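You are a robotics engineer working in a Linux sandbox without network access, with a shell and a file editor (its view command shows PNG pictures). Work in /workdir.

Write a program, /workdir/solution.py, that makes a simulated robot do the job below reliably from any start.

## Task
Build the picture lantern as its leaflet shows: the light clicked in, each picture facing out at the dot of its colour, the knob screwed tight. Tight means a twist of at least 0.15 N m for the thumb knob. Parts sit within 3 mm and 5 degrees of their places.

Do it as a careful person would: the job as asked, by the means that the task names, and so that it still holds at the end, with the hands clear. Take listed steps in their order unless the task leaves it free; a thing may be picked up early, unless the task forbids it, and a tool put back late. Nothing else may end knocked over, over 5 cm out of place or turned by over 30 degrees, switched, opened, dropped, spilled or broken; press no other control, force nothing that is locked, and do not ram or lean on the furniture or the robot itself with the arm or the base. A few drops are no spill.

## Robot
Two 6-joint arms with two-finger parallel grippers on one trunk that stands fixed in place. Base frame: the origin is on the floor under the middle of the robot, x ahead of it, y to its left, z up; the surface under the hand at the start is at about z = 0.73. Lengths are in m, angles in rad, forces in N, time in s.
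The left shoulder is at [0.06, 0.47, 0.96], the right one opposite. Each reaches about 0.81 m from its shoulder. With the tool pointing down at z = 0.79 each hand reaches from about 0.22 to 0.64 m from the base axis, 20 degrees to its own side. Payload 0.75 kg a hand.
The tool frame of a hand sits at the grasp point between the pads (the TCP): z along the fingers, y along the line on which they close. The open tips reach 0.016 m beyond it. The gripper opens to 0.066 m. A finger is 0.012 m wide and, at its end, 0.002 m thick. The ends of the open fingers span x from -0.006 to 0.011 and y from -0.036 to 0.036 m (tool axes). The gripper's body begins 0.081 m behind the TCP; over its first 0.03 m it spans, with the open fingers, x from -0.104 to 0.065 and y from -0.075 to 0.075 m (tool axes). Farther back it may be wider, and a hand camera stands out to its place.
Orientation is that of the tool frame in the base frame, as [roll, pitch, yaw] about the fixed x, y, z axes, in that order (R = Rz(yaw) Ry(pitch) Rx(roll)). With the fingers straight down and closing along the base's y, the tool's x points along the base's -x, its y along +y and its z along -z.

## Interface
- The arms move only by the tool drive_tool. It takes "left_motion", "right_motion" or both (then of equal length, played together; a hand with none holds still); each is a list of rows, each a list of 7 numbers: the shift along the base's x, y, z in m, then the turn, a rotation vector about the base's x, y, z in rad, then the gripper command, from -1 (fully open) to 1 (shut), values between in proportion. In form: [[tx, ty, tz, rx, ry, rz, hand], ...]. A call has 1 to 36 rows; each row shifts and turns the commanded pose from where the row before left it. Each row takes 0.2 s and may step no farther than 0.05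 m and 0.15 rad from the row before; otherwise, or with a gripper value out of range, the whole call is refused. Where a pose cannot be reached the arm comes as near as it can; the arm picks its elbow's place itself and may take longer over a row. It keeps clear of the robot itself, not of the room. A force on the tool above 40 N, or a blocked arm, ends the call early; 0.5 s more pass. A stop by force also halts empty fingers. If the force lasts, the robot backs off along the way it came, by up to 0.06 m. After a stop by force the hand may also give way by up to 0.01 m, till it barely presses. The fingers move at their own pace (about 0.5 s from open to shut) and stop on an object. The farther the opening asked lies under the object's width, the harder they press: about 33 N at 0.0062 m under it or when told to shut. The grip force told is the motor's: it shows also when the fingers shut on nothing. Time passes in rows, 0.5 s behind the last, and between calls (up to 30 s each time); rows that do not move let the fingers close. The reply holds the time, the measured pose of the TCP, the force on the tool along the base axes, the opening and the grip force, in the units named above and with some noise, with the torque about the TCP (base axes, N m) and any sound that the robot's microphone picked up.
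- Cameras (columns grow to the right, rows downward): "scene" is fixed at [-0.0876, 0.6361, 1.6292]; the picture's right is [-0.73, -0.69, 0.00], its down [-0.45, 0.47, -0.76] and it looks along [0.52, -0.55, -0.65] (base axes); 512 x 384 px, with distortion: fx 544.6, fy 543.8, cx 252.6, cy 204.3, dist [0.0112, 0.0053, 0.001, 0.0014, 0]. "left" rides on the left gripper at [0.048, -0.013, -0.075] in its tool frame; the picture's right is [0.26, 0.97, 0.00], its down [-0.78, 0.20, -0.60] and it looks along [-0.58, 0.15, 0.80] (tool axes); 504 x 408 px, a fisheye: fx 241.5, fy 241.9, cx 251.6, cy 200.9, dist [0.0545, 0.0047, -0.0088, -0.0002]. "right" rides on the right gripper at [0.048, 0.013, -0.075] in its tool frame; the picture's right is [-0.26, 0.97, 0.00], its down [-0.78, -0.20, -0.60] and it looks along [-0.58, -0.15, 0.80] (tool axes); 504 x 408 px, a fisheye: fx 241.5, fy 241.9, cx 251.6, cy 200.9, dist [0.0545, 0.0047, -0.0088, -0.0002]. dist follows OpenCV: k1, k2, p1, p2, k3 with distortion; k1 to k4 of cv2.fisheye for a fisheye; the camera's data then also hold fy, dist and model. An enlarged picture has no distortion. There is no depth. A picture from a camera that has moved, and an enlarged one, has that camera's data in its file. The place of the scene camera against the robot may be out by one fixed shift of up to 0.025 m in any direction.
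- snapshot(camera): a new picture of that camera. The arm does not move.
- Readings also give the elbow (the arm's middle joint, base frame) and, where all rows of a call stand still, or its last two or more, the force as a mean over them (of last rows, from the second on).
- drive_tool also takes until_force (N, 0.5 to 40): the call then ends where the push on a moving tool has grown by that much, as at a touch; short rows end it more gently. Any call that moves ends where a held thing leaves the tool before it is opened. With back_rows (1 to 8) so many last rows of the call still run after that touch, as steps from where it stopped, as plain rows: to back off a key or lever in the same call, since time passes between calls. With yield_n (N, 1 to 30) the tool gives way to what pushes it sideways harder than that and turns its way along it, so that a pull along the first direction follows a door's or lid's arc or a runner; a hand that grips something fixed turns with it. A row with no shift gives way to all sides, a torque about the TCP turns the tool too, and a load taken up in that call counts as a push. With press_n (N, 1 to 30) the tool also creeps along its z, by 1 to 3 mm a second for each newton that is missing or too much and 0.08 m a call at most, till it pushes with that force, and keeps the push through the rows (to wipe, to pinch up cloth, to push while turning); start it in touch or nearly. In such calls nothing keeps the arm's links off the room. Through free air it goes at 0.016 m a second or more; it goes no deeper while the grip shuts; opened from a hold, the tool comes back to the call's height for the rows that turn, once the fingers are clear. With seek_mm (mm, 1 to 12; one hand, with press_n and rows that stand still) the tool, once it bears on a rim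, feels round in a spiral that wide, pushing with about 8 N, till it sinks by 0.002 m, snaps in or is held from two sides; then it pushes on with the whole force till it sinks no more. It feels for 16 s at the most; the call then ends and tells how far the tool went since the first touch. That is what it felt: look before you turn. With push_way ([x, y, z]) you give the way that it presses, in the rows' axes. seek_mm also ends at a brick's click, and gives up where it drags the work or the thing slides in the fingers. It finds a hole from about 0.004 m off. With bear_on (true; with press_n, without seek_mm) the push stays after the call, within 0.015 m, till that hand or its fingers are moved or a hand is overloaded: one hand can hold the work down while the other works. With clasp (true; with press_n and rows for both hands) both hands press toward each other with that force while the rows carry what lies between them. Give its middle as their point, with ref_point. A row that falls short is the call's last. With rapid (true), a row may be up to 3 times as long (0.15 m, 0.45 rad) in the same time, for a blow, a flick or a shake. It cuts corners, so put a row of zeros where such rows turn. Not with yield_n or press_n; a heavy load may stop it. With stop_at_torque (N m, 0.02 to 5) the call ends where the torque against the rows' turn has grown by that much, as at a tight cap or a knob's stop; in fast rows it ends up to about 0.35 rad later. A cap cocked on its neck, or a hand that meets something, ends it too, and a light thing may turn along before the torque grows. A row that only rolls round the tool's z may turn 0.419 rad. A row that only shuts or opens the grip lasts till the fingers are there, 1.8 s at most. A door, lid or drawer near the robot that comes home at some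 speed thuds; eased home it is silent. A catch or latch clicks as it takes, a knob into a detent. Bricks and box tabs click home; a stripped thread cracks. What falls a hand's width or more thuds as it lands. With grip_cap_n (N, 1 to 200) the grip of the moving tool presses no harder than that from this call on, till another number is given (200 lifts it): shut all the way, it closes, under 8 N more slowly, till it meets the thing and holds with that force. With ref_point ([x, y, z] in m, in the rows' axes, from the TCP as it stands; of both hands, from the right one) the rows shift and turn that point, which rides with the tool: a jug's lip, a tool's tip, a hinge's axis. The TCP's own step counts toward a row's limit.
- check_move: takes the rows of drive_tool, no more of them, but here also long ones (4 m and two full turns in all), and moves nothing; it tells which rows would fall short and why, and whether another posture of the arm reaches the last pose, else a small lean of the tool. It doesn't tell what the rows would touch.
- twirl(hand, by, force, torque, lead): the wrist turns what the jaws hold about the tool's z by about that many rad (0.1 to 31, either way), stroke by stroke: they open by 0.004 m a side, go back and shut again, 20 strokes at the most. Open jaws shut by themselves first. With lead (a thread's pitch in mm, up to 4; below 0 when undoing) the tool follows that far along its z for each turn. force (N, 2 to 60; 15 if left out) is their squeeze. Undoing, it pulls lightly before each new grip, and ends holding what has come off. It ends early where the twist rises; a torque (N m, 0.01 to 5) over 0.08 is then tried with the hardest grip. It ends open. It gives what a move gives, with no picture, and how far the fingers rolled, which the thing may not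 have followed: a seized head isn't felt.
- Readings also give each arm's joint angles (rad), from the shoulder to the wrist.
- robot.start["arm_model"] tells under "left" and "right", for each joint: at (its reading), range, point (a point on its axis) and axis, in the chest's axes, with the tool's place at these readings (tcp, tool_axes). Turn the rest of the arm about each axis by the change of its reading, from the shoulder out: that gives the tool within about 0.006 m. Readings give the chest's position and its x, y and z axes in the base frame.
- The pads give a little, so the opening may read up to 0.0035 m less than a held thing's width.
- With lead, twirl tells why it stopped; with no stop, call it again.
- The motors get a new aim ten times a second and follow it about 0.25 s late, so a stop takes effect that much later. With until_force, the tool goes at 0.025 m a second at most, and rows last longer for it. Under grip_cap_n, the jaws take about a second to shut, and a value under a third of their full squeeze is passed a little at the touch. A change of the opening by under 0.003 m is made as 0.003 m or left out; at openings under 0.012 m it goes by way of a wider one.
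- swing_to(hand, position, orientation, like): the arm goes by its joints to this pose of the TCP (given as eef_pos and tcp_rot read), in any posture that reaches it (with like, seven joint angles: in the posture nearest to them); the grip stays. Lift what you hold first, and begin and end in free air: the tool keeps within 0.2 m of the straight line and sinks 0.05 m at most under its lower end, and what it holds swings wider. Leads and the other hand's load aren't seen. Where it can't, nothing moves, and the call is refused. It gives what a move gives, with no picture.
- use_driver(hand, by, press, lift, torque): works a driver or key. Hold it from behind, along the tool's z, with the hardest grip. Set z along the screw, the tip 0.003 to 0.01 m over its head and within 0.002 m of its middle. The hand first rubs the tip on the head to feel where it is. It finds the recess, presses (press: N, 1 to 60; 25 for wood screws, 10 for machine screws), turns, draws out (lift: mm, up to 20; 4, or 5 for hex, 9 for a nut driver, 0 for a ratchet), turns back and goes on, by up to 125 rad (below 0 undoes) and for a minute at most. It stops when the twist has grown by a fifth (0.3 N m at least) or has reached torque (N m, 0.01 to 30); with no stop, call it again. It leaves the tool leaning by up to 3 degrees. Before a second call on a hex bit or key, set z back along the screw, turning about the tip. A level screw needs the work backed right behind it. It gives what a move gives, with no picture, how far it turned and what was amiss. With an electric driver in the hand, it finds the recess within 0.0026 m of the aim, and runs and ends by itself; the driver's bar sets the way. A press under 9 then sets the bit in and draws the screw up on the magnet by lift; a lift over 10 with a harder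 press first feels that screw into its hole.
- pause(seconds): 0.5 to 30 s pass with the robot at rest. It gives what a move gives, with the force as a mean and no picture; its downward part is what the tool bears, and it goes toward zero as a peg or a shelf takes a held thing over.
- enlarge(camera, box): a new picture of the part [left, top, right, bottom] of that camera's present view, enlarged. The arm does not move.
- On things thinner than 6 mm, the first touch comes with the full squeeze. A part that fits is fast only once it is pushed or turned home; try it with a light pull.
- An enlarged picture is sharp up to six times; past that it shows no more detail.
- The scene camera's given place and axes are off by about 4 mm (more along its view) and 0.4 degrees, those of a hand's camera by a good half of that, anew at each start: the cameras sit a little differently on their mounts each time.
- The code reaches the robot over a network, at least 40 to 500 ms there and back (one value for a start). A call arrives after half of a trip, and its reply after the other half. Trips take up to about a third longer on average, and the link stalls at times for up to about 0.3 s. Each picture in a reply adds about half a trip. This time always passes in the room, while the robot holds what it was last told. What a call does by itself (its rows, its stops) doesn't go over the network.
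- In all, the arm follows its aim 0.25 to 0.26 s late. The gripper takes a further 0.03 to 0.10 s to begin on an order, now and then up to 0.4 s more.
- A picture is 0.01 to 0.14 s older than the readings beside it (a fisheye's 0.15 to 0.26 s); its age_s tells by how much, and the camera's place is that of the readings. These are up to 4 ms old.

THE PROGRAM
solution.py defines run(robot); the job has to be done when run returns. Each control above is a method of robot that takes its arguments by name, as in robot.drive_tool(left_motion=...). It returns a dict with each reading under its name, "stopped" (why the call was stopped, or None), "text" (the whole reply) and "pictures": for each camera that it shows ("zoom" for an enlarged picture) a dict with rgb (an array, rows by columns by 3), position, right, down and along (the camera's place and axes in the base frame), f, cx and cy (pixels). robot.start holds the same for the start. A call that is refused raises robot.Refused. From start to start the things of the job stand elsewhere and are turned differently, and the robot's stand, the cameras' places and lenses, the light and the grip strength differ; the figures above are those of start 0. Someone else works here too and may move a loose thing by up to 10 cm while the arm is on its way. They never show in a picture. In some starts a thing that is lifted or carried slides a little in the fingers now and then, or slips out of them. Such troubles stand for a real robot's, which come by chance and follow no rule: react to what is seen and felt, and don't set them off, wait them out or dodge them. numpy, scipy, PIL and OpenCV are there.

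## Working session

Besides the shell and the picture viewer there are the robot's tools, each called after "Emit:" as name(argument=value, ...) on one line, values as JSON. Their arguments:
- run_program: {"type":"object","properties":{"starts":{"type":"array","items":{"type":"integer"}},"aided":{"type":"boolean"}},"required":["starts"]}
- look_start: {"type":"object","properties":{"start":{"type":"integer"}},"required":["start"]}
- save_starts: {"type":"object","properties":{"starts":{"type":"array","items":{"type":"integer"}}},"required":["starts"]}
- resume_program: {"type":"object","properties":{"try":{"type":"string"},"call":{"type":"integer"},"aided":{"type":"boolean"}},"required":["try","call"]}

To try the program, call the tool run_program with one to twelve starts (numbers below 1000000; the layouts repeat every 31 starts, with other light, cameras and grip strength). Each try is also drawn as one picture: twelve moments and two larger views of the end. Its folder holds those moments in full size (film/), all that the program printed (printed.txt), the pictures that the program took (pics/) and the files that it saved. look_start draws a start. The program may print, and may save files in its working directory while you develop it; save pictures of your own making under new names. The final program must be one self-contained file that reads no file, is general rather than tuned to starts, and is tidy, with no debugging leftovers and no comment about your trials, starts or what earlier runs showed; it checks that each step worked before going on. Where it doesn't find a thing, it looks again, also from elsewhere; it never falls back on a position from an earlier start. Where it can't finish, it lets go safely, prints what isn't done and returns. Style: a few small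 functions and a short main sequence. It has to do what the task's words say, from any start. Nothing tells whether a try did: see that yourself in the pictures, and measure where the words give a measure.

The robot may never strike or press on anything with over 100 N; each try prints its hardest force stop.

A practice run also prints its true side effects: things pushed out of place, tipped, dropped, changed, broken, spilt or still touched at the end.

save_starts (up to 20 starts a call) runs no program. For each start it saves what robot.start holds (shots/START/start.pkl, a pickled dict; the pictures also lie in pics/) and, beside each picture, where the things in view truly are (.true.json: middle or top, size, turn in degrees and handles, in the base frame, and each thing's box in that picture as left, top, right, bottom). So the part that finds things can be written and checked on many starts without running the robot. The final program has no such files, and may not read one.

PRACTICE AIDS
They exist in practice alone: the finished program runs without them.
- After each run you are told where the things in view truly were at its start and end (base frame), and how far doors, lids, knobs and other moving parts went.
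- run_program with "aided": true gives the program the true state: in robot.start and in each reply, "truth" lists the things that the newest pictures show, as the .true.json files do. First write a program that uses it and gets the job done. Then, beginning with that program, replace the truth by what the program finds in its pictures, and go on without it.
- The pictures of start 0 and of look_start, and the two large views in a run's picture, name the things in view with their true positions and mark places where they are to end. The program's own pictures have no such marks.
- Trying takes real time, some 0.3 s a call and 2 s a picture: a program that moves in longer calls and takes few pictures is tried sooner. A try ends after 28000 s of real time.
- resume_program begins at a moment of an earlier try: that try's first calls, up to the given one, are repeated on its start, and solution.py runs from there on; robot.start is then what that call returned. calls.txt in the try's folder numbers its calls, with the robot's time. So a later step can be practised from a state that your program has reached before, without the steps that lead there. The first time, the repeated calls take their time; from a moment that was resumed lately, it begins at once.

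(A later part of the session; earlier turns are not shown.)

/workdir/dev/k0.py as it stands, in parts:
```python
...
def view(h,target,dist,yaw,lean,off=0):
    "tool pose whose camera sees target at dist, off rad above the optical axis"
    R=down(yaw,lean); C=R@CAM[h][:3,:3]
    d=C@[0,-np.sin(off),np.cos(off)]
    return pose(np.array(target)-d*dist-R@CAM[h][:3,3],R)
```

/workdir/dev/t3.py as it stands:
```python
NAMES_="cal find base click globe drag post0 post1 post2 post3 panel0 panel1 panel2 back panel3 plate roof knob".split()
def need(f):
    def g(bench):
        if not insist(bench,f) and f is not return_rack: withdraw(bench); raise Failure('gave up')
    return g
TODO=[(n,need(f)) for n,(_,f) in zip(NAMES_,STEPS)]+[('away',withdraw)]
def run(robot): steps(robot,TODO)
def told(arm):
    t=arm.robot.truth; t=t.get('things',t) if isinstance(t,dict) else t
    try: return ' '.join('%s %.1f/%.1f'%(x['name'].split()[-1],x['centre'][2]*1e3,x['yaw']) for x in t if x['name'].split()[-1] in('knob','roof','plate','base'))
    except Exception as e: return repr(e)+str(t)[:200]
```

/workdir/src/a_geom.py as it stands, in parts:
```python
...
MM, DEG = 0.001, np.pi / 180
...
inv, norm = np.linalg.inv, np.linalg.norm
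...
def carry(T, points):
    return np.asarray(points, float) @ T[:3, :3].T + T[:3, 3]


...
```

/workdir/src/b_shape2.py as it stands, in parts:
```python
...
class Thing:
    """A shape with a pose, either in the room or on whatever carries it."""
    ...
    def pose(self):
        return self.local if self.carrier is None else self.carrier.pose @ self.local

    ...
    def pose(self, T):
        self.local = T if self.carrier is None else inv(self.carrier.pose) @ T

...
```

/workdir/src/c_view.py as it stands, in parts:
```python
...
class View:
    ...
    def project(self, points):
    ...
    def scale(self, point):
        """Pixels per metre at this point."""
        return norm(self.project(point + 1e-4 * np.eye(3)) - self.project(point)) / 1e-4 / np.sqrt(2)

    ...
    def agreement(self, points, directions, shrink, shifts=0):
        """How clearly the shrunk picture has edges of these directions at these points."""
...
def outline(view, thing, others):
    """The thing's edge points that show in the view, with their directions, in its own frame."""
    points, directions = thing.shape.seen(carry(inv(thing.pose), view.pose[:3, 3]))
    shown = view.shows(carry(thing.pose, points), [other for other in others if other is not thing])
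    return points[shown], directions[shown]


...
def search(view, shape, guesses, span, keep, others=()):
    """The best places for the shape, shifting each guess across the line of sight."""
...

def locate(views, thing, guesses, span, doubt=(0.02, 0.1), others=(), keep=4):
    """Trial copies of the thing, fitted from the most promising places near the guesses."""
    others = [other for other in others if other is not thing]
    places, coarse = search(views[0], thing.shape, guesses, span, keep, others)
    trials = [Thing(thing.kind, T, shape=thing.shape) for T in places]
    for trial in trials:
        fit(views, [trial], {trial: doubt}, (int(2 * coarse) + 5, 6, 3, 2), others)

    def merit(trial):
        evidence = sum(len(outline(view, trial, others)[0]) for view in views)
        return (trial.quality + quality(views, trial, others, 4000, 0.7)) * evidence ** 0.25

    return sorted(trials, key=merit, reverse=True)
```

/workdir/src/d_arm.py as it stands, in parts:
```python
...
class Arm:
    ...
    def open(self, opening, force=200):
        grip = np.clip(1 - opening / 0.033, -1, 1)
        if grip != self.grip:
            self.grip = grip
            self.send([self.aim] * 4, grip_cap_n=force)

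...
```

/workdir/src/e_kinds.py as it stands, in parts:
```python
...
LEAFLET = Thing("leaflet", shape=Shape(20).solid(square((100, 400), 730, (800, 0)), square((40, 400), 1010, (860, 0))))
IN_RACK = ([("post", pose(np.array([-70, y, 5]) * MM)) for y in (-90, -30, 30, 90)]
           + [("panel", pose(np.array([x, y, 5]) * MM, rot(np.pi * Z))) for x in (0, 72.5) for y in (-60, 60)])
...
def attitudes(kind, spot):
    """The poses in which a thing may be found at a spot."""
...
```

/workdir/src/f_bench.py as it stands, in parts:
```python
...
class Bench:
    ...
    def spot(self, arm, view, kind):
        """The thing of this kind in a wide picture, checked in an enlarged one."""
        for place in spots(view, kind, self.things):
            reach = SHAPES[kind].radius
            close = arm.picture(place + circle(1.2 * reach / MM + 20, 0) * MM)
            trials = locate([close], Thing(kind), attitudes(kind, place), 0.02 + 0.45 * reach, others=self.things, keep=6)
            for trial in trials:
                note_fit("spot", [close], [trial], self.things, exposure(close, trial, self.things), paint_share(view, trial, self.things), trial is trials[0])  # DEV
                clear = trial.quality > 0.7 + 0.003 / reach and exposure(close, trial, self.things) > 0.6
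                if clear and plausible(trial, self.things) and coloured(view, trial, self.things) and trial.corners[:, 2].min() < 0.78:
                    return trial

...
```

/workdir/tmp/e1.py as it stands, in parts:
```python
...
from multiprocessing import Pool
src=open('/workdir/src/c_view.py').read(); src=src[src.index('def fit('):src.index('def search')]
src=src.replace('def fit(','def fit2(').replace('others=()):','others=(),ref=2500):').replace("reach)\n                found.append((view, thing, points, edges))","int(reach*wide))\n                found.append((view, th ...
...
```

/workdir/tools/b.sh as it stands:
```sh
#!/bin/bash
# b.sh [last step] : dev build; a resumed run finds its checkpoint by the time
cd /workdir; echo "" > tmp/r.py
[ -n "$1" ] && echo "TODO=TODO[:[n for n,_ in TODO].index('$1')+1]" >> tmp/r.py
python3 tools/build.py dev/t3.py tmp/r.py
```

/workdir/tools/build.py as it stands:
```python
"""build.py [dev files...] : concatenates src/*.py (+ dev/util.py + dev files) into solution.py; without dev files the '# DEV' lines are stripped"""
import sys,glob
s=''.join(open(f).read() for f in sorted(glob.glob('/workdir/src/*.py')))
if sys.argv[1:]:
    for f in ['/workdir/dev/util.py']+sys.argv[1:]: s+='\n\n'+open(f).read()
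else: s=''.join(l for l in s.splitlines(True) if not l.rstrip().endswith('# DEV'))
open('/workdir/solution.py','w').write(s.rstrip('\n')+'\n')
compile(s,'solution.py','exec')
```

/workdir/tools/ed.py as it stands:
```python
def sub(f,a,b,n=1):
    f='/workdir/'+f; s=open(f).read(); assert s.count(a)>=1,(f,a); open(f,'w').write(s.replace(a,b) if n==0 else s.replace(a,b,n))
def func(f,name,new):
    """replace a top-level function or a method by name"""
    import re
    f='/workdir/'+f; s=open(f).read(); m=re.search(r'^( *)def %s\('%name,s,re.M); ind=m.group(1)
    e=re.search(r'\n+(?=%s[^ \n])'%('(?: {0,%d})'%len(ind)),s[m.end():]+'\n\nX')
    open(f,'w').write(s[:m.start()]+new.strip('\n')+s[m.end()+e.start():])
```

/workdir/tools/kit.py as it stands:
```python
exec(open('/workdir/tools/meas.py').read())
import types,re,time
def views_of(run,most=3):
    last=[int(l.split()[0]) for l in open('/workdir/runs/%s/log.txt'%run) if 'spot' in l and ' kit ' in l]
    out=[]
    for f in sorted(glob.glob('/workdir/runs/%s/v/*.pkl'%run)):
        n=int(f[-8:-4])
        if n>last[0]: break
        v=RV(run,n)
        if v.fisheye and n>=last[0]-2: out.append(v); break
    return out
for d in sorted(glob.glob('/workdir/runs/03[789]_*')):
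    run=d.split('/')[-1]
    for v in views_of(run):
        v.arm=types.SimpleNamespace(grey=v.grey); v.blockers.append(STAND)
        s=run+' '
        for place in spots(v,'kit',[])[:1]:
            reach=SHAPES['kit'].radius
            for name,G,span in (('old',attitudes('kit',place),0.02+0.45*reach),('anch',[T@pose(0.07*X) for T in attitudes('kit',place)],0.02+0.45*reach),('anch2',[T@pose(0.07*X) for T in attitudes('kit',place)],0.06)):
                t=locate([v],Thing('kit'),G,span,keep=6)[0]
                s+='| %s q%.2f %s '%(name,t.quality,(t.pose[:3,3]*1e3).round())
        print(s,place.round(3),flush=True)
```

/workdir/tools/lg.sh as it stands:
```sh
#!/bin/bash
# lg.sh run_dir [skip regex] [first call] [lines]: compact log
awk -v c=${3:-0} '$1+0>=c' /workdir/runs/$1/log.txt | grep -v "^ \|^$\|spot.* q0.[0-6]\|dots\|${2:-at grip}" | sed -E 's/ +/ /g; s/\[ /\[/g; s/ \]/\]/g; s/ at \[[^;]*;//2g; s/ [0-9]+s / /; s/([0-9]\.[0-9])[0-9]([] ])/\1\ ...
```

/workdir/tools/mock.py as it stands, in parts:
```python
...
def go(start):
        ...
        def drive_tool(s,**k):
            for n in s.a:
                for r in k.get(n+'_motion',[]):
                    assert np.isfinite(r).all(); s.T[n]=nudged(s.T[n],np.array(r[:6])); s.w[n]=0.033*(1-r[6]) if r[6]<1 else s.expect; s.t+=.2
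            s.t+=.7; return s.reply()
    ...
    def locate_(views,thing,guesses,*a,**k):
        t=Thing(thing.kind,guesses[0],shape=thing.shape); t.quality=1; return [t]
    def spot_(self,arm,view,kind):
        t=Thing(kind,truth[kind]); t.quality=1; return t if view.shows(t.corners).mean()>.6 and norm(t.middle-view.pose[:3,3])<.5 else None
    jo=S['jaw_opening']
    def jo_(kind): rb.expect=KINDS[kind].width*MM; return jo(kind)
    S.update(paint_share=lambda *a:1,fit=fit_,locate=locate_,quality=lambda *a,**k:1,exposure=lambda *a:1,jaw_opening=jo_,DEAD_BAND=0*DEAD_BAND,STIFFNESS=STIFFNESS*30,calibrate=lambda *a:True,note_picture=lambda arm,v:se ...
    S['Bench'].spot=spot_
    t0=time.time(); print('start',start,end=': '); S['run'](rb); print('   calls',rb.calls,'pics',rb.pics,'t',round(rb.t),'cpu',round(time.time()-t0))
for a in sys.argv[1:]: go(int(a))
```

```bash
cd /workdir; python3 - <<'E'
import sys; sys.path.insert(0,'tools')
from ed import *
func('src/c_view.py','search','''def search(view, shape, guesses, span, keep, others=(), level=False):
    """The best places for the shape, shifting each guess across the line of sight, or else level."""
    middle, found = carry(guesses[0], shape.middle), []
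    step = max(min(span / 12, shape.radius / 12), 1.5 / view.scale(middle))
    shrink = 1.5 / (step * view.scale(middle))
    axes = np.linalg.svd([Z if level else middle - view.pose[:3, 3]])[2][1:]
    grid = np.array(list(itertools.product(np.arange(-span, span + step / 2, step), repeat=2))) @ axes
    for T in guesses:
        points, directions = outline(view, Thing("guess", T, shape=shape), others)
        if len(points) < 10:
            continue
        stride = len(points) // 200 + 1
        points, directions = carry(T, points[::stride]), directions[::stride] @ T[:3, :3].T
        scores = view.agreement(points, directions, shrink, view.project(points + grid[:, None]) - view.project(points)).mean(1)
        for _ in range(2):
            best = scores.argmax()
            found.append((scores[best], pose(grid[best]) @ T))
            scores[norm(grid - grid[best], axis=1) < 3 * step] = -1
    return [T for _, T in sorted(found, key=lambda f: -f[0])[:keep]], 1 / shrink
''')
sub('src/c_view.py','others=(), keep=4):','others=(), keep=4, level=False):')
sub('src/c_view.py','span, keep, others)\n','span, keep, others, level)\n')
s=open('tools/kit.py').read()
a=s.index("            for name,G,span")
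s=s[:a]+'''            t0=time.time()
            T=locate([v],Thing('kit'),attitudes('kit',place),0.02+0.6*reach,keep=6,level=True); t=T[0]
            s+='| lev q%.2f %s %.1fs'%(t.quality,(t.pose[:3,3]*1e3).round(),time.time()-t0)
            G=[pose(k*0.05*(t.middle-v.pose[:3,3]))@t.pose for t in T[:2] for k in (0,-1,1)]
            t=locate([v],Thing('kit'),G,0.02,keep=6)[0]
            s+='| 2nd q%.2f %s %.1fs'%(t.quality,(t.pose[:3,3]*1e3).round(),time.time()-t0)
        print(s,place.round(3),flush=True)
'''
open('tools/kit.py','w').write(s)
E
timeout 560 python3 tools/kit.py
```

```text
037_start15 | lev q0.45 [449. 298. 730.] 2.1s| 2nd q0.55 [443. 298. 734.] 3.1s [0.48 0.32 0.8 ]
037_start17 | lev q0.66 [479. 334. 732.] 2.0s| 2nd q0.64 [480. 333. 729.] 3.0s [0.52 0.37 0.8 ]
037_start4 | lev q0.83 [546. 284. 724.] 2.0s| 2nd q0.83 [546. 284. 724.] 3.0s [0.54 0.25 0.8 ]
037_start8 | lev q0.84 [554. 288. 726.] 2.1s| 2nd q0.84 [554. 288. 726.] 3.2s [0.55 0.33 0.8 ]
038_start1 | lev q0.49 [426. 316. 736.] 2.0s| 2nd q0.55 [421. 307. 738.] 3.0s [0.44 0.36 0.8 ]
038_start13 | lev q0.83 [557. 277. 730.] 2.0s| 2nd q0.83 [557. 277. 730.] 3.0s [0.55 0.32 0.8 ]
038_start14 | lev q0.75 [567. 291. 736.] 1.9s| 2nd q0.84 [568. 291. 733.] 3.0s [0.46 0.33 0.8 ]
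038_start15 | lev q0.45 [449. 298. 730.] 2.0s| 2nd q0.55 [443. 298. 734.] 3.1s [0.48 0.32 0.8 ]
038_start19 | lev q0.82 [549. 392. 726.] 2.0s| 2nd q0.82 [549. 392. 726.] 3.0s [0.54 0.43 0.8 ]
038_start2 | lev q0.83 [552. 278. 727.] 2.0s| 2nd q0.83 [552. 278. 727.] 3.1s [0.54 0.31 0.8 ]
038_start4 | lev q0.84 [546. 284. 724.] 2.1s| 2nd q0.84 [546. 284. 724.] 3.2s [0.44 0.24 0.8 ]
038_start5 | lev q0.85 [555. 278. 729.] 2.2s| 2nd q0.85 [555. 278. 729.] 3.3s [0.54 0.32 0.8 ]
039_start1 | lev q0.49 [426. 317. 737.] 2.0s| 2nd q0.63 [423. 307. 732.] 3.0s [0.44 0.36 0.8 ]
039_start10 | lev q0.61 [475. 344. 734.] 2.1s| 2nd q0.64 [475. 344. 733.] 3.2s [0.51 0.38 0.8 ]
039_start11 | lev q0.42 [427. 392. 726.] 2.2s| 2nd q0.67 [420. 394. 730.] 3.3s [0.45 0.47 0.8 ]
039_start13 | lev q0.83 [556. 277. 730.] 2.2s| 2nd q0.83 [556. 277. 730.] 3.3s [0.54 0.31 0.8 ]
039_start14 | lev q0.75 [567. 291. 736.] 2.1s| 2nd q0.84 [568. 291. 734.] 3.2s [0.46 0.33 0.8 ]
039_start19 | lev q0.82 [549. 392. 726.] 2.1s| 2nd q0.82 [549. 392. 726.] 3.1s [0.54 0.43 0.8 ]
039_start2 | lev q0.84 [552. 278. 727.] 2.1s| 2nd q0.84 [552. 278. 727.] 3.2s [0.54 0.31 0.8 ]
039_start4 | lev q0.84 [546. 284. 724.] 2.1s| 2nd q0.84 [546. 284. 724.] 3.2s [0.54 0.25 0.8 ]
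039_start5 | lev q0.85 [555. 279. 729.] 2.1s| 2nd q0.85 [555. 279. 729.] 3.2s [0.54 0.32 0.8 ]
039_start6 | lev q0.83 [551. 294. 724.] 2.1s| 2nd q0.83 [551. 294. 724.] 3.2s [0.54 0.33 0.8 ]
039_start7 | lev q0.42 [453. 473. 719.] 2.1s| 2nd q0.46 [470. 484. 698.] 3.2s [0.48 0.47 0.8 ]
039_start9 | lev q0.84 [563. 186. 730.] 2.1s| 2nd q0.84 [563. 186. 730.] 3.2s [0.44 0.15 0.8 ]
```

```bash
cd /workdir; python3 - <<'E'
s=open('tools/kit.py').read()
a=s.index("            t0=time.time()")
s=s[:a]+'''            t0=time.time()
            T=locate([v],Thing('kit'),[T@pose(0.07*X) for T in attitudes('kit',place)],0.02+0.45*reach,keep=6,level=True); t=T[0]
            s+='| lev q%.2f %s %.1fs'%(t.quality,(t.pose[:3,3]*1e3).round(),time.time()-t0)
            G=[pose(k*0.05*(t.middle-v.pose[:3,3]))@t.pose for t in T[:2] for k in (0,-1,1)]
            t=locate([v],Thing('kit'),G,0.02,keep=6)[0]
            s+='| 2nd q%.2f %s %.1fs'%(t.quality,(t.pose[:3,3]*1e3).round(),time.time()-t0)
        print(s,place.round(3),flush=True)
'''
open('tools/kit.py','w').write(s)
E
timeout 560 python3 tools/kit.py
```

```text
037_start15 | lev q0.85 [577. 274. 739.] 2.4s| 2nd q0.85 [577. 274. 739.] 3.6s [0.48 0.32 0.8 ]
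037_start17 | lev q0.83 [618. 327. 735.] 2.5s| 2nd q0.84 [619. 327. 737.] 3.6s [0.52 0.37 0.8 ]
037_start4 | lev q0.83 [546. 284. 724.] 2.3s| 2nd q0.83 [546. 284. 724.] 3.5s [0.54 0.25 0.8 ]
037_start8 | lev q0.84 [554. 288. 726.] 2.2s| 2nd q0.84 [554. 288. 726.] 3.3s [0.55 0.33 0.8 ]
038_start1 | lev q0.84 [563. 317. 733.] 2.1s| 2nd q0.84 [563. 317. 733.] 3.1s [0.44 0.36 0.8 ]
038_start13 | lev q0.83 [557. 277. 730.] 2.2s| 2nd q0.83 [557. 277. 730.] 3.3s [0.55 0.32 0.8 ]
038_start14 | lev q0.84 [568. 291. 733.] 1.9s| 2nd q0.84 [568. 291. 734.] 3.0s [0.46 0.33 0.8 ]
038_start15 | lev q0.85 [577. 275. 739.] 2.1s| 2nd q0.85 [577. 275. 739.] 3.1s [0.48 0.32 0.8 ]
038_start19 | lev q0.82 [549. 392. 726.] 2.0s| 2nd q0.82 [549. 392. 726.] 3.0s [0.54 0.43 0.8 ]
038_start2 | lev q0.83 [552. 278. 727.] 2.0s| 2nd q0.83 [552. 278. 727.] 3.0s [0.54 0.31 0.8 ]
038_start4 | lev q0.82 [546. 284. 723.] 1.8s| 2nd q0.84 [546. 284. 724.] 2.8s [0.44 0.24 0.8 ]
038_start5 | lev q0.85 [555. 278. 729.] 2.0s| 2nd q0.85 [555. 278. 729.] 3.1s [0.54 0.32 0.8 ]
039_start1 | lev q0.84 [563. 317. 733.] 2.0s| 2nd q0.84 [563. 317. 733.] 3.0s [0.44 0.36 0.8 ]
039_start10 | lev q0.85 [615. 345. 735.] 1.9s| 2nd q0.85 [615. 345. 736.] 2.9s [0.51 0.38 0.8 ]
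039_start11 | lev q0.85 [560. 394. 729.] 2.0s| 2nd q0.85 [560. 394. 729.] 3.0s [0.45 0.47 0.8 ]
039_start13 | lev q0.83 [556. 277. 730.] 1.9s| 2nd q0.83 [556. 277. 730.] 2.9s [0.54 0.31 0.8 ]
039_start14 | lev q0.84 [568. 291. 733.] 2.0s| 2nd q0.84 [568. 291. 733.] 3.0s [0.46 0.33 0.8 ]
039_start19 | lev q0.82 [549. 392. 726.] 1.9s| 2nd q0.82 [549. 392. 726.] 2.9s [0.54 0.43 0.8 ]
039_start2 | lev q0.84 [552. 278. 727.] 2.1s| 2nd q0.84 [552. 278. 727.] 3.1s [0.54 0.31 0.8 ]
039_start4 | lev q0.84 [546. 284. 724.] 1.9s| 2nd q0.84 [546. 284. 724.] 3.0s [0.54 0.25 0.8 ]
039_start5 | lev q0.85 [555. 279. 729.] 2.0s| 2nd q0.85 [555. 279. 729.] 3.0s [0.54 0.32 0.8 ]
039_start6 | lev q0.83 [551. 294. 724.] 1.9s| 2nd q0.83 [551. 294. 724.] 2.9s [0.54 0.33 0.8 ]
039_start7 | lev q0.86 [569. 387. 732.] 1.9s| 2nd q0.86 [569. 387. 732.] 2.9s [0.48 0.47 0.8 ]
039_start9 | lev q0.84 [563. 186. 730.] 1.8s| 2nd q0.84 [563. 186. 731.] 2.8s [0.44 0.15 0.8 ]
```

```bash
cd /workdir; python3 - <<'E'
import sys; sys.path.insert(0,'tools')
from ed import *
sub('src/f_bench.py','''            trials = locate([close], Thing(kind), attitudes(kind, place), 0.02 + 0.45 * reach, others=self.things, keep=6)
''','''            guesses = np.array(attitudes(kind, place)) @ pose(-POST_ROW * MM * X * (kind == "kit"))
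            trials = locate([close], Thing(kind), guesses, 0.02 + 0.45 * reach, others=self.things, keep=6, level=kind == "kit")
''')
sub('src/e_kinds.py','''IN_RACK = ([("post", pose(np.array([-70, y, 5]) * MM))''','''POST_ROW = -70
IN_RACK = ([("post", pose(np.array([POST_ROW, y, 5]) * MM))''')
E
grep -n CHECK runs/039_start9/log.txt; bash tools/lg.sh 039_start9 "at grip\|spot" 100 40
```

```text
11:66 136s CHECKPOINT cal 66
30:101 200s CHECKPOINT find 101
101 inspect [98, 101] tray q0.9 at [560.1 -359.8 730.3] tilt 0.7 yaw 2.1;
101 CHECKPOINT find 101
107 inspect [104, 107] knob q0.9 at [447.8 -107.4 729.] tilt 1.7 yaw 1.5;
107 plan knob right 1.698 tilt 1.698
111 refit [111] knob q0.9 at [448.8 -107.6 727.9] tilt 2.4 yaw 3.5; [0.9 -0.2 -2.4 -12.2 -1.6 1.0]
114 refit [114] knob q0.9 at [448.6 -107.4 728.7] tilt 2.6 yaw 3.4; [-0.1 0.2 0.7 -3.0 4.9 -2.0]
118 shut 25.5 32.9 [-3.4 2.0 -0.2 1.3 3.8 14.7]
121 refit [121] knob q0.8 at [448. -104. 771.] tilt 2.6 yaw 3.6; [0.9 0.1 0.7 -1.0 -2.8 4.4]
124 refit [124] knob q0.8 at [270.2 -221.3 766.6] tilt 0.3 yaw 0.6; [0.0 -0.0 -0.0 -1.6 -2.8 3.6]
127 put [0.2 0.7 -1.1 -1.0 5.0 -0.5]
137 inspect [134, 137] knob q0.9 at [269.4 -219.2 729.9] tilt 1.9 yaw -4.4;
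137 plan base right 20.044 tilt 0.056
140 refit [140] base q0.2 at [563.8 -37. 730.1] tilt 0.2 yaw 3.4; [-3.9 14.4 0.4 -2.7 2.7 45.0]
140 RETRY Failure("the base isn't where it was") 
148 inspect [145, 148] kit q0.8 at [558.2 186.4 728.2] tilt 0.2 yaw 0.2;
148 rack parts [(0.79), (0.78), (0.77), (0.81), (0.9), (0.91), (0.89), (0.93)]
148 plan base right 20.044 tilt 0.056
151 refit [151] base q0.2 at [562.5 -37. 729.8] tilt 0.3 yaw 3.4; [-5.2 14.4 0.1 4.5 3.2 44.1]
151 RETRY Failure("the base isn't where it was") 
159 inspect [156, 159] kit q0.8 at [558.1 186.6 728.4] tilt 0.2 yaw 0.2;
159 rack parts [(0.77), (0.77), (0.77), (0.82), (0.91), (0.9), (0.9), (0.93)]
159 plan base right 20.044 tilt 0.056
162 refit [162] base q0.2 at [564.7 -36.9 730.2] tilt 0.3 yaw 3.3; [-3.0 14.5 0.5 -4.4 4.1 43.2]
162 RETRY Failure("the base isn't where it was") 
170 inspect [167, 170] kit q0.8 at [558.2 186.9 728.3] tilt 0.2 yaw 0.2;
170 rack parts [(0.8), (0.79), (0.78), (0.82), (0.91), (0.91), (0.88), (0.93)]
170 plan base right 20.044 tilt 0.056
172 refit [172] base q0.2 at [564.7 -37.2 729.7] tilt 0.5 yaw 3.3; [-3.0 14.2 0.0 -8.8 2.1 42.8]
172 RETRY Failure("the base isn't where it was") 
180 inspect [177, 180] kit q0.8 at [558.5 187.1 728.6] tilt 0.1 yaw 0.2;
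180 rack parts [(0.81), (0.82), (0.81), (0.83), (0.93), (0.94), (0.93), (0.93)]
180 plan base right 20.044 tilt 0.056
182 refit [182] base q0.2 at [563.5 -37. 729.9] tilt 0.2 yaw 3.4; [-4.1 14.4 0.3 -2.3 2.8 44.1]
182 RETRY Failure("the base isn't where it was") 
188 Traceback (most recent call last):
```

```bash
cd /workdir; grep -n "CHECK" runs/039_start14/log.txt | tail -3; c=$(grep "CHECKPOINT panel3" runs/039_start14/log.txt | cut -d' ' -f1); bash tools/lg.sh 039_start14 "at grip\|spot\|rack parts" $((c-3)) 32
```

```text
421:786 1062s CHECKPOINT panel2 786
430:806 1097s CHECKPOINT back 806
486:886 1198s CHECKPOINT panel3 886
886 obs panel q0.9 at [254.2 50.4 758.8] tilt 2.0 yaw 159.0; base q0.7 post q0.5 post q0.9 post q0.1 post q0.0 panel q0.0 panel q0.2 panel q0.6 mis [-1.0 -1.8 2.9] [(0.9)
886 released [-0.8 -1.1 2.1 6.2 7.9 -10.]
886 CHECKPOINT panel3 886
890 route 0.0 0 0.86
894 route 0.0 0 0.86
895 STOPPED stopped in row 4 (right hand): the force on the tool passed its limit at 41 N (the readings are from after the stop); the commanded pose is now the measured o
895 RETRY Failure('stopped in row 4 (right hand): the force on the tool passed its limit at 41 N (the readings are from after the stop); the commanded pose is now the mea
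898 route 0.0 0 0
901 route 0.0 0 0.86
905 route 0.0 0 0.86
922 NO ROUTE
923 STOPPED stopped in row 3 (right hand): the force on the tool passed its limit at 43 N (the readings are from after the stop); the commanded pose is now the measured o
923 RETRY Failure('stopped in row 3 (right hand): the force on the tool passed its limit at 43 N (the readings are from after the stop); the commanded pose is now the mea
925 route 0.0 0 0.92
930 NO ROUTE
931 STOPPED stopped in row 4 (right hand): the force on the tool passed its limit at 45 N (the readings are from after the stop); the commanded pose is now the measured o
931 RETRY Failure('stopped in row 4 (right hand): the force on the tool passed its limit at 45 N (the readings are from after the stop); the commanded pose is now the mea
934 STOPPED stopped in row 3 (right hand): the force on the tool passed its limit at 47 N (the readings are from after the stop); the commanded pose is now the measured o
934 RETRY Failure('stopped in row 3 (right hand): the force on the tool passed its limit at 47 N (the readings are from after the stop); the commanded pose is now the mea
937 NO ROUTE
940 STOPPED stopped in row 2 (right hand): the force on the tool passed its limit at 42 N (the readings are from after the stop); the commanded pose is now the measured o
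940 RETRY Failure('stopped in row 2 (right hand): the force on the tool passed its limit at 42 N (the readings are from after the stop); the commanded pose is now the mea
946 Traceback (most recent call last):
```

View /workdir/runs/039_start14/film.png

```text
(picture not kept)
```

```bash
cd /workdir; R=runs/039_start14; grep -n "STOPPED\|NO ROUTE\|route\|CHECK" $R/log.txt | cut -c1-110 | sed -n 8,32p; c=$(grep -m1 "STOPPED" $R/log.txt | cut -d' ' -f1); echo first $c; awk -v c=$c '$1=="right" && $2>c-25 && $2<c+8 {printf "%s aim",$2; for(i=3;i<=8;i++) printf " %.2f",$i; printf " | read"; for(i=9;i<=14;i++) printf " %.2f",$i; printf " | F %.0f %.0f %.0f\n",$15,$16,$17}' $R/moves.txt
```

```text
201:437 641s CHECKPOINT post1 437
227:475 685s CHECKPOINT post2 475
251:513 729s CHECKPOINT post3 513
303:587 827s CHECKPOINT panel0 587
357:662 916s CHECKPOINT panel1 662
358:663 919s NO ROUTE
359:666 924s route 0.02 1 0
371:716 992s STOPPED stopped in row 9 (right hand): the arm was blocked (hand on something outside); the comma
373:721 1000s STOPPED stopped in row 3 (right hand): the force on the tool passed its limit at 48 N (the readi
375:726 1005s STOPPED stopped in row 3 (right hand): the arm was blocked (hand on something outside); the comm
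421:786 1062s CHECKPOINT panel2 786
430:806 1097s CHECKPOINT back 806
439:827 1128s route 0.02 0 0.86
440:829 1138s STOPPED stopped in row 17 (right hand): the force on the tool passed its limit at 43 N (the read
486:886 1198s CHECKPOINT panel3 886
487:890 1202s route 0.02 0 0.86
488:894 1205s route 0.02 0 0.86
489:895 1208s STOPPED stopped in row 4 (right hand): the force on the tool passed its limit at 41 N (the readi
491:898 1214s route 0.02 0 0
492:901 1218s route 0.02 0 0.86
493:905 1221s route 0.02 0 0.86
498:922 1246s NO ROUTE
499:923 1248s STOPPED stopped in row 3 (right hand): the force on the tool passed its limit at 43 N (the readi
501:925 1252s route 0.02 0 0.92
502:930 1258s NO ROUTE
first 716
693 aim 1.05 0.06 1.69 -0.13 1.17 0.89 | read 1.55 1.22 0.45 -1.21 1.89 1.95 | F -1 -12 2
694 aim 0.95 -0.07 1.90 0.13 0.93 0.63 | read 1.56 0.92 0.99 -1.09 1.62 2.33 | F -0 -7 2
696 aim 0.93 -0.09 1.86 0.05 1.01 0.78 | read 1.52 1.22 0.47 -1.16 1.90 2.15 | F -0 -11 1
697 aim 0.84 -0.26 2.01 0.26 0.87 0.49 | read 1.54 0.90 1.05 -1.15 1.66 2.53 | F 1 9 -2
699 aim 0.45 0.10 1.50 0.44 0.53 -0.30 | read 1.47 1.22 0.47 -1.21 1.99 2.29 | F -2 -12 2
700 aim 0.33 0.06 1.61 0.62 0.32 -0.61 | read 1.40 1.01 0.99 -1.26 1.97 2.63 | F -1 -2 1
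702 aim 0.34 -0.12 1.67 0.21 0.74 0.33 | read 1.38 1.16 0.73 -1.08 2.18 2.59 | F -2 -10 1
703 aim 0.22 -0.18 1.81 0.39 0.47 0.06 | read 1.32 1.01 1.07 -1.11 2.15 2.91 | F -2 -8 2
705 aim -0.39 -0.70 2.44 0.62 0.48 -0.29 | read 1.32 1.04 1.02 -1.04 2.18 2.91 | F -2 -8 1
706 aim -0.55 -0.81 2.57 0.79 0.30 -0.59 | read 1.32 1.04 1.02 -1.04 2.19 2.91 | F 0 2 1
708 aim 0.12 -0.91 2.68 0.59 0.43 0.14 | read 1.32 1.04 1.02 -1.03 2.19 2.91 | F -1 -5 1
709 aim 0.02 -1.07 2.86 0.76 0.22 -0.17 | read 1.31 1.04 1.06 -1.02 2.19 2.97 | F 2 6 -1
712 aim 0.36 -0.12 1.41 0.64 0.81 -0.19 | read 1.30 1.04 1.06 -1.00 2.19 2.97 | F -1 -5 -0
713 aim 0.42 -0.25 1.46 0.70 0.47 -0.12 | read 1.30 1.01 1.08 -1.00 2.19 2.98 | F 3 9 -3
716 aim 2.65 -1.34 3.20 -0.56 2.86 2.95 | read 1.18 1.07 1.03 -0.22 2.06 2.86 | F 2 5 -1
718 aim 0.22 -0.38 1.87 0.94 1.32 1.61 | read 1.20 1.03 1.10 -0.22 2.03 2.88 | F 3 8 -4
719 aim -0.32 -0.74 2.19 1.94 0.37 -2.87 | read 1.13 1.20 0.79 -0.16 2.16 2.86 | F -10 -9 18
720 aim -0.32 -0.74 2.19 1.94 0.37 -2.87 | read 1.12 1.20 0.79 -0.15 2.17 2.89 | F -3 4 12
721 aim -0.38 -0.72 2.34 2.03 0.21 -3.03 | read 1.10 1.11 0.98 -0.02 2.03 2.95 | F -0 4 1
723 aim 0.09 -0.40 1.89 1.23 1.22 1.70 | read 1.14 1.05 1.07 -0.02 2.00 2.97 | F 3 7 -4
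```

```bash
cd /workdir; R=runs/039_start14; awk '$2>654 && $2<693 {printf "%s %s aim",substr($1,1,1),$2; for(i=3;i<=8;i++) printf " %.2f",$i; printf " | read"; for(i=9;i<=14;i++) printf " %.2f",$i; printf " | F %.0f %.0f %.0f\n",$15,$16,$17}' $R/moves.txt; bash tools/lg.sh 039_start14 "at grip\|spot\|rack parts" 660 12; grep -n "^66[3-9]\|^ *66[3-9]" $R/calls.txt | cut -c1-200
```

```text
l 655 aim -1.17 0.76 1.18 0.06 1.19 -0.76 | read -1.17 0.78 1.17 0.06 1.19 -0.76 | F -2 5 2
l 658 aim -1.17 0.76 1.18 0.06 1.19 -0.76 | read -1.17 0.78 1.17 0.06 1.19 -0.76 | F -0 -1 1
l 659 aim -1.17 0.72 1.15 0.05 1.22 -0.76 | read -1.17 0.77 1.15 0.05 1.22 -0.76 | F 1 -3 -3
l 660 aim -1.16 0.67 1.10 0.05 1.32 -0.76 | read -1.17 0.72 1.10 0.05 1.32 -0.76 | F -1 -1 -3
l 663 aim -1.16 0.67 1.10 0.05 1.32 -0.76 | read -1.17 0.72 1.09 0.05 1.33 -0.76 | F -1 0 -2
r 664 aim 0.31 -0.38 1.95 -0.03 1.54 0.33 | read 1.38 0.15 1.60 -0.60 1.40 1.39 | F 0 7 1
r 665 aim 0.31 -0.38 1.95 -0.03 1.54 0.33 | read 1.38 0.15 1.62 -0.60 1.37 1.39 | F 0 5 1
r 666 aim 0.25 -0.43 2.21 0.03 1.40 0.27 | read 1.41 0.12 1.83 -0.56 1.19 1.54 | F 1 2 2
l 667 aim -1.17 0.16 1.65 0.22 1.18 -0.82 | read -1.17 0.17 1.66 0.22 1.19 -0.82 | F -1 3 0
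l 668 aim -1.28 0.25 1.58 0.23 1.16 -0.90 | read -1.28 0.26 1.59 0.23 1.16 -0.89 | F -1 6 -1
l 670 aim -0.86 0.14 1.53 -0.19 1.28 1.03 | read -0.86 0.15 1.52 -0.18 1.29 1.02 | F 1 -1 2
l 671 aim -0.86 0.17 1.75 -0.22 1.04 1.11 | read -0.86 0.18 1.75 -0.21 1.04 1.10 | F 0 -1 3
l 673 aim -0.86 0.17 1.75 -0.22 1.04 1.11 | read -0.86 0.18 1.75 -0.21 1.04 1.10 | F -1 0 1
l 674 aim -0.19 0.71 0.94 0.06 1.47 -1.59 | read -0.31 0.62 1.10 0.02 1.38 -1.13 | F -8 3 -1
l 675 aim -0.19 0.71 0.94 0.06 1.47 -1.59 | read -0.20 0.72 0.96 0.07 1.46 -1.58 | F -6 2 0
l 676 aim -0.18 0.75 1.06 0.06 1.31 -1.59 | read -0.19 0.77 1.06 0.07 1.31 -1.59 | F 1 -0 2
l 678 aim -0.20 0.80 1.09 0.07 1.22 -1.59 | read -0.20 0.81 1.09 0.07 1.23 -1.59 | F 1 0 1
l 680 aim -0.19 0.82 1.10 0.06 1.19 -1.59 | read -0.20 0.84 1.10 0.07 1.20 -1.59 | F 2 -0 1
l 681 aim -0.19 0.83 1.11 0.06 1.17 -1.59 | read -0.20 0.85 1.10 0.07 1.18 -1.59 | F 1 -0 2
l 682 aim -0.19 0.83 1.11 0.06 1.17 -1.59 | read -0.20 0.85 1.11 0.07 1.18 -1.59 | F 4 -2 6
l 683 aim -0.19 0.78 1.08 0.06 1.21 -1.59 | read -0.20 0.82 1.09 0.06 1.22 -1.59 | F 2 0 -3
l 684 aim -0.19 0.75 1.06 0.06 1.26 -1.59 | read -0.20 0.79 1.08 0.06 1.26 -1.59 | F 3 -1 -3
r 686 aim 0.58 0.38 1.55 0.79 1.35 -1.63 | read 1.63 1.19 0.26 -0.93 1.87 1.25 | F 1 -4 1
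r 687 aim 0.46 0.36 1.58 0.95 1.29 -1.95 | read 1.59 0.86 0.94 -1.05 1.53 1.71 | F -0 12 -1
r 689 aim 0.47 -0.11 2.00 0.85 1.02 -1.63 | read 1.59 1.15 0.34 -1.08 1.84 1.53 | F 0 -8 0
r 690 aim 0.47 -0.11 2.00 0.85 1.02 -1.63 | read 1.60 0.85 0.98 -1.19 1.58 1.97 | F -0 11 -2
r 691 aim 0.41 -0.06 2.17 0.99 0.81 -1.83 | read 1.57 0.91 1.04 -1.21 1.61 2.15 | F -0 -0 2
662 obs panel q0.9 at [273.7 -13. 755.9] tilt 0.5 yaw -109.9; base q0.9 post q0.9 post q0.8 post q0.9 post q0.8 panel q0.8 mis [-2.2 0.3 -2.2] [(0.95)]
662 released [-0.8 -0.5 -0.2 -4.9 2.6 1.3]
662 CHECKPOINT panel1 662
663 NO ROUTE
666 route 0.0 1 0
672 inspect [669, 672] base q0.9 at [289.9 29.8 727.6] tilt 1.1 yaw 70.1;
672 plan panel left 0.106 tilt 0.106
677 refit [677] panel q0.9 at [594.2 370.7 735.9] tilt 0.4 yaw 172.7; [2.7 -3.4 0.8 2.5 -7.1 -4.7]
679 refit [679] panel q0.8 at [594.1 371.5 737.5] tilt 0.2 yaw 172.7; [-0.0 0.7 1.6 0.0 3.7 1.1]
682 shut 2.1 24.2 [0.0 0.5 -1.0 -3.4 -0.8 0.8]
685 refit [685] panel q0.7 at [593.6 371. 778.] tilt 0.8 yaw 172.8; [0.7 -0.2 -0.0 -3.1 -9.8 -1.1]
695 inspect [692, 695] base q0.5 at [300.8 21.3 739.3] tilt 1.6 yaw 27.9;
663:663 918.9 s drive_tool
664:664 921.9 s drive_tool
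665:665 922.7 s drive_tool
666:666 924.1 s drive_tool
667:667 931.6 s drive_tool
668:668 933.0 s drive_tool
669:669 933.1 s enlarge
```

```bash
cd /workdir; R=runs/039_start14; awk '$1=="right" && $2>590 && $2<667 {printf "%s %s aim",substr($1,1,1),$2; for(i=3;i<=8;i++) printf " %.2f",$i; printf " | read"; for(i=9;i<=14;i++) printf " %.2f",$i; printf " | F %.0f %.0f %.0f\n",$15,$16,$17}' $R/moves.txt; grep "^right" $R/droop.txt | awk '$2>560 && $2<670' | cut -c1-200; grep -n "route\|ROUTE" $R/log.txt | head -5; ls $R; sed -n 1,5p $R/printed.txt | cut -c1-200
```

```text
r 607 aim 1.72 0.35 1.53 -0.79 1.30 1.81 | read 1.71 0.36 1.54 -0.78 1.30 1.79 | F 2 -6 -1
r 608 aim 1.72 0.42 1.61 -0.84 1.21 1.94 | read 1.71 0.43 1.61 -0.83 1.21 1.92 | F 0 1 2
r 664 aim 0.31 -0.38 1.95 -0.03 1.54 0.33 | read 1.38 0.15 1.60 -0.60 1.40 1.39 | F 0 7 1
r 665 aim 0.31 -0.38 1.95 -0.03 1.54 0.33 | read 1.38 0.15 1.62 -0.60 1.37 1.39 | F 0 5 1
r 666 aim 0.25 -0.43 2.21 0.03 1.40 0.27 | read 1.41 0.12 1.83 -0.56 1.19 1.54 | F 1 2 2
right 608 1.7012 0.4214 1.6124 -0.8069 1.2349 1.8983 -0.0123 0.0121 0.0101 0.0307 0.0251 -0.0367 0.9 0.9 -0.1 1.7 0.0 -3.5
right 666 1.4033 0.1114 1.8391 -0.5315 1.2223 1.5201 0.1077 0.1321 -0.1099 -0.0893 -0.0949 0.0833 -73.6 283.4 -35.0 -84.1 -489.8 74.8
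358:663 919s NO ROUTE
359:666 924s route 0.02 1 0
439:827 1128s route 0.02 0 0.86
487:890 1202s route 0.02 0 0.86
488:894 1205s route 0.02 0 0.86
calls.txt
ck.txt
ck_back.pkl
ck_base.pkl
ck_cal.pkl
ck_click.pkl
ck_drag.pkl
ck_find.pkl
ck_globe.pkl
ck_panel0.pkl
ck_panel1.pkl
ck_panel2.pkl
ck_panel3.pkl
ck_post0.pkl
ck_post1.pkl
ck_post2.pkl
ck_post3.pkl
droop.txt
film
film.png
log.txt
moves.txt
o
pics
printed.txt
solution.py
v
trouble: stopped in row 9 (right hand): the arm was blocked (hand on something outside); the commanded pose is now the measured one
trouble: stopped in row 3 (right hand): the force on the tool passed its limit at 48 N (the readings are from after the stop); the commanded pose is now the measured one
trouble: stopped in row 3 (right hand): the arm was blocked (hand on something outside); the commanded pose is now the measured one
trouble: stopped in row 17 (right hand): the force on the tool passed its limit at 43 N (the readings are from after the stop); the commanded pose is now the measured one
trouble: stopped in row 4 (right hand): the force on the tool passed its limit at 41 N (the readings are from after the stop); the commanded pose is now the measured one
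```

```bash
cd /workdir; grep -c "NO ROUTE" runs/03[5789]_*/log.txt | grep -v ":0"; cp solution.py tmp/keep.py; cp runs/039_start14/solution.py tmp/s39.py; cat > solution.py <<'E'
def run(robot):
    s=robot.start
    print({k:v for k,v in s.items() if k not in('pictures','arm_model')})
    z=[0,0,0,0,0,0,-1]
    r=robot.drive_tool(right_motion=[z,z]); print(r['text'])
E
```

```text
runs/039_start14/log.txt:4
```

Emit:
resume_program(try="039_start14", call=664)

```text
start 14: the program ran to its end; ended at 923 s after 1 calls; force stops 0; side effects: none; picture: runs/040_start14/film.png
truly, at the start (base frame, m): lantern base middle [0.598, 0.037, 0.743], turned 159.0 degrees; corner post middle [0.49, 0.375, 0.79], turned -90.0 degrees; corner post middle [0.49, 0.315, 0.79], turned -90.0 degrees; corner post middle [0.49, 0.255, 0.79], turned -90.0 degrees; corner post middle [0.49, 0.195, 0.79], turned -90.0 degrees; blue picture panel middle [0.633, 0.345, 0.779], turned -90.0 degrees; orange picture panel middle [0.56, 0.345, 0.779], turned -90.0 degrees; green picture panel middle [0.56, 0.225, 0.779], turned -90.0 degrees; purple picture panel middle [0.633, 0.225, 0.779], turned -90.0 degrees; light globe middle [0.439, -0.037, 0.751], turned -116.0 degrees; ceiling plate middle [0.626, -0.167, 0.772], turned -6.0 degrees; lantern roof middle [0.638, -0.376, 0.764], turned 8.0 degrees; light module middle [0.511, -0.415, 0.747], turned 82.0 degrees; thumb knob middle [0.41, -0.119, 0.739], turned -89.0 degrees; lantern wall board middle [0.56, 0.285, 0.738], turned -90.0 degrees; lantern roof board middle [0.561, -0.233, 0.738], turned -92.0 degrees
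truly, at the end (base frame, m): lantern base middle [0.295, 0.031, 0.743], turned 160.0 degrees; corner post middle [0.354, 0.058, 0.799], turned -109.0 degrees; corner post middle [0.322, -0.028, 0.799], turned -110.0 degrees; corner post middle [0.236, 0.003, 0.799], turned 160.0 degrees; corner post middle [0.267, 0.09, 0.799], turned -110.0 degrees; blue picture panel middle [0.597, 0.376, 0.779], turned -97.0 degrees; orange picture panel middle [0.525, 0.386, 0.779], turned -97.0 degrees; green picture panel middle [0.279, -0.012, 0.8], turned -20.0 degrees; purple picture panel middle [0.338, 0.015, 0.8], turned 70.0 degrees; light globe middle [0.295, 0.031, 0.791], turned -156.0 degrees; ceiling plate middle [0.626, -0.167, 0.772], turned -6.0 degrees; lantern roof middle [0.638, -0.376, 0.764], turned 8.0 degrees; light module middle [0.295, 0.031, 0.761], turned 113.0 degrees; thumb knob middle [0.41, -0.119, 0.739], turned -89.0 degrees; lantern roof board middle [0.561, -0.233, 0.738], turned -92.0 degrees; lantern wall board middle [0.517, 0.326, 0.738], turned -97.0 degrees
721, 0.0, 1.082, -0.051, 1.333, 0.759]\nleft_elbow: [0.1551, 0.2471, 1.146]\nright_eef_pos: [0.2469, -0.0931, 1.0302]\nright_tcp_rot: [-2.984, 0.574, -2.997]\nright_ft_force: [1.4, 5.7, 1.5]\nright_moment: [-0.02, -0.07, -0.08]\nright_width: 0.0658\nright_finger_force: 0.0\nright_joint angles: [1.379, 0.152, 0.0, 1.593, -0.602, 1.396, 1.388]\nright_elbow: [0.08, -0.3681, 1.2479]\nright hand out of reach, approached as far as the arm can: row 11 (row 11: the arm would meet the other arm; short by 0.014 m and 0.035 rad)\nright joints allow a turn about the tool's z of: [0.0, -0.873]\nchest position: [0.0001, -0.0001, 0.9603]\nchest axes: [[1.0, 0.0, 0.0], [0.0, 1.0, 0.0], [0.0, 0.0, 1.0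]]", 't': 921.9, 'left_eef_pos': [0.2788, -0.0194, 0.8778], 'left_tcp_rot': [3.11, 0.038, 2.721], 'left_ft_force': [-0.5, 0.0, -1.4], 'left_moment': [-0.05, -0.01, 0.05], 'left_width': 0.0661, 'left_finger_force': 0.0, 'left_joint angles': [1.169, 0.721, 0.0, 1.082, -0.051, 1.333, 0.759], 'left_elbow': [0.1551, 0.2471, 1.146], 'right_eef_pos': [0.2469, -0.0931, 1.0302], 'right_tcp_rot': [-2.984, 0.574, -2.997], 'right_ft_force': [1.4, 5.7, 1.5], 'right_moment': [-0.02, -0.07, -0.08], 'right_width': 0.0658, 'right_finger_force': 0.0, 'right_joint angles': [1.379, 0.152, 0.0, 1.593, -0.602, 1.396, 1.388], 'right_elbow': [0.08, -0.3681, 1.2479], 'right hand out of reach, approached as far as the arm can': 'row 11 (row 11: the arm would meet the other arm; short by 0.014 m and 0.035 rad)', "right joints allow a turn about the tool's z of": [0.0, -0.873], 'chest position': [0.0001, -0.0001, 0.9603], 'chest axes': [[1.0, 0.0, 0.0], [0.0, 1.0, 0.0], [0.0, 0.0, 1.0]]}
t: 922.9
left_eef_pos: [0.2788, -0.0195, 0.878]
left_tcp_rot: [3.11, 0.038, 2.721]
left_ft_force: [0.0, -1.2, -1.8]
left_mean force: [0.06, -0.58, -1.66]
left_moment: [0.0, 0.05, 0.07]
left_width: 0.0661
left_finger_force: 0.1
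left_joint angles: [1.169, 0.721, 0.0, 1.08, -0.051, 1.333, 0.759]
left_elbow: [0.1551, 0.2471, 1.146]
right_eef_pos: [0.2468, -0.0932, 1.0301]
right_tcp_rot: [-2.984, 0.574, -2.997]
right_ft_force: [1.7, 6.3, 0.8]
right_mean force: [0.77, 6.58, 0.9]
right_moment: [-0.03, -0.04, -0.07]
right_width: 0.0658
right_finger_force: 0.0
right_joint angles: [1.379, 0.15, 0.0, 1.593, -0.602, 1.396, 1.388]
right_elbow: [0.08, -0.3681, 1.2479]
right joints allow a turn about the tool's z of: [0.0, -0.873]
chest position: [0.0001, -0.0001, 0.9603]
chest axes: [[1.0, 0.0, 0.0], [0.0, 1.0, 0.0], [0.0, 0.0, 1.0]]
```

```bash
cd /workdir; bash tools/b.sh; for r in runs/03[5789]_*; do [ -f $r/droop.txt ] && awk -v r=$r '{m=0; for(i=9;i<=14;i++){a=$i<0?-$i:$i; if(a>m)m=a}; if(m>M){M=m;c=$2}; e=sqrt($15*$15+$16*$16+$17*$17); if(e>E){E=e;d=$2}} END{printf "%s droop %.2f@%s miss %.0f@%s\n",substr(r,6),M,c,E,d}' $r/droop.txt; done | paste - - -; grep -n "drive_tool\|class \|def " tools/mock.py | head -40
```

```text
035_start0 droop 0.08@427 miss 6@380	035_start8 droop 0.08@171 miss 5@310	037_start15 droop 0.08@414 miss 9@164
037_start17 droop 0.06@612 miss 14@961	037_start4 droop 0.05@362 miss 7@173	037_start8 droop 0.07@232 miss 10@1080
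038_start1 droop 0.09@1004 miss 11@628	038_start13 droop 0.08@650 miss 7@1225	038_start14 droop 0.07@81 miss 6@232
038_start15 droop 0.21@815 miss 24@815	038_start19 droop 0.06@111 miss 4@11	038_start2 droop 0.07@830 miss 8@773
038_start4 droop 0.07@554 miss 22@981	038_start5 droop 0.09@638 miss 6@525	039_start1 droop 0.07@274 miss 6@447
039_start10 droop 0.08@857 miss 7@379	039_start11 droop 0.04@180 miss 5@12	039_start13 droop 0.09@957 miss 5@137
039_start14 droop 2.59@946 miss 495@928	039_start19 droop 0.06@994 miss 13@994	039_start2 droop 0.06@838 miss 6@189
039_start4 droop 0.08@913 miss 5@900	039_start5 droop 0.08@229 miss 7@29	039_start6 droop 0.07@764 miss 8@764
039_start7 droop 0.16@632 miss 8@1012	039_start9 droop 0.05@97 miss 6@58	
4:def go(start):
15:    class R:
17:        def __init__(s): s.a={n:Arm(s,n) for n in('left','right')}; s.T={n:a.read for n,a in s.a.items()}; s.w={n:.066 for n in s.a}; s.expect=0
18:        def reply(s):
25:        def drive_tool(s,**k):
30:        def twirl(s,**k): d=s.reply(); d['text']='tight'; return d
31:        def pause(s,**k): return s.reply()
32:        def snapshot(s,camera,**k):
36:    def fit_(views,things,*a,**k):
38:    def locate_(views,thing,guesses,*a,**k):
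40:    def spot_(self,arm,view,kind):
43:    def jo_(kind): rb.expect=KINDS[kind].width*MM; return jo(kind)
```

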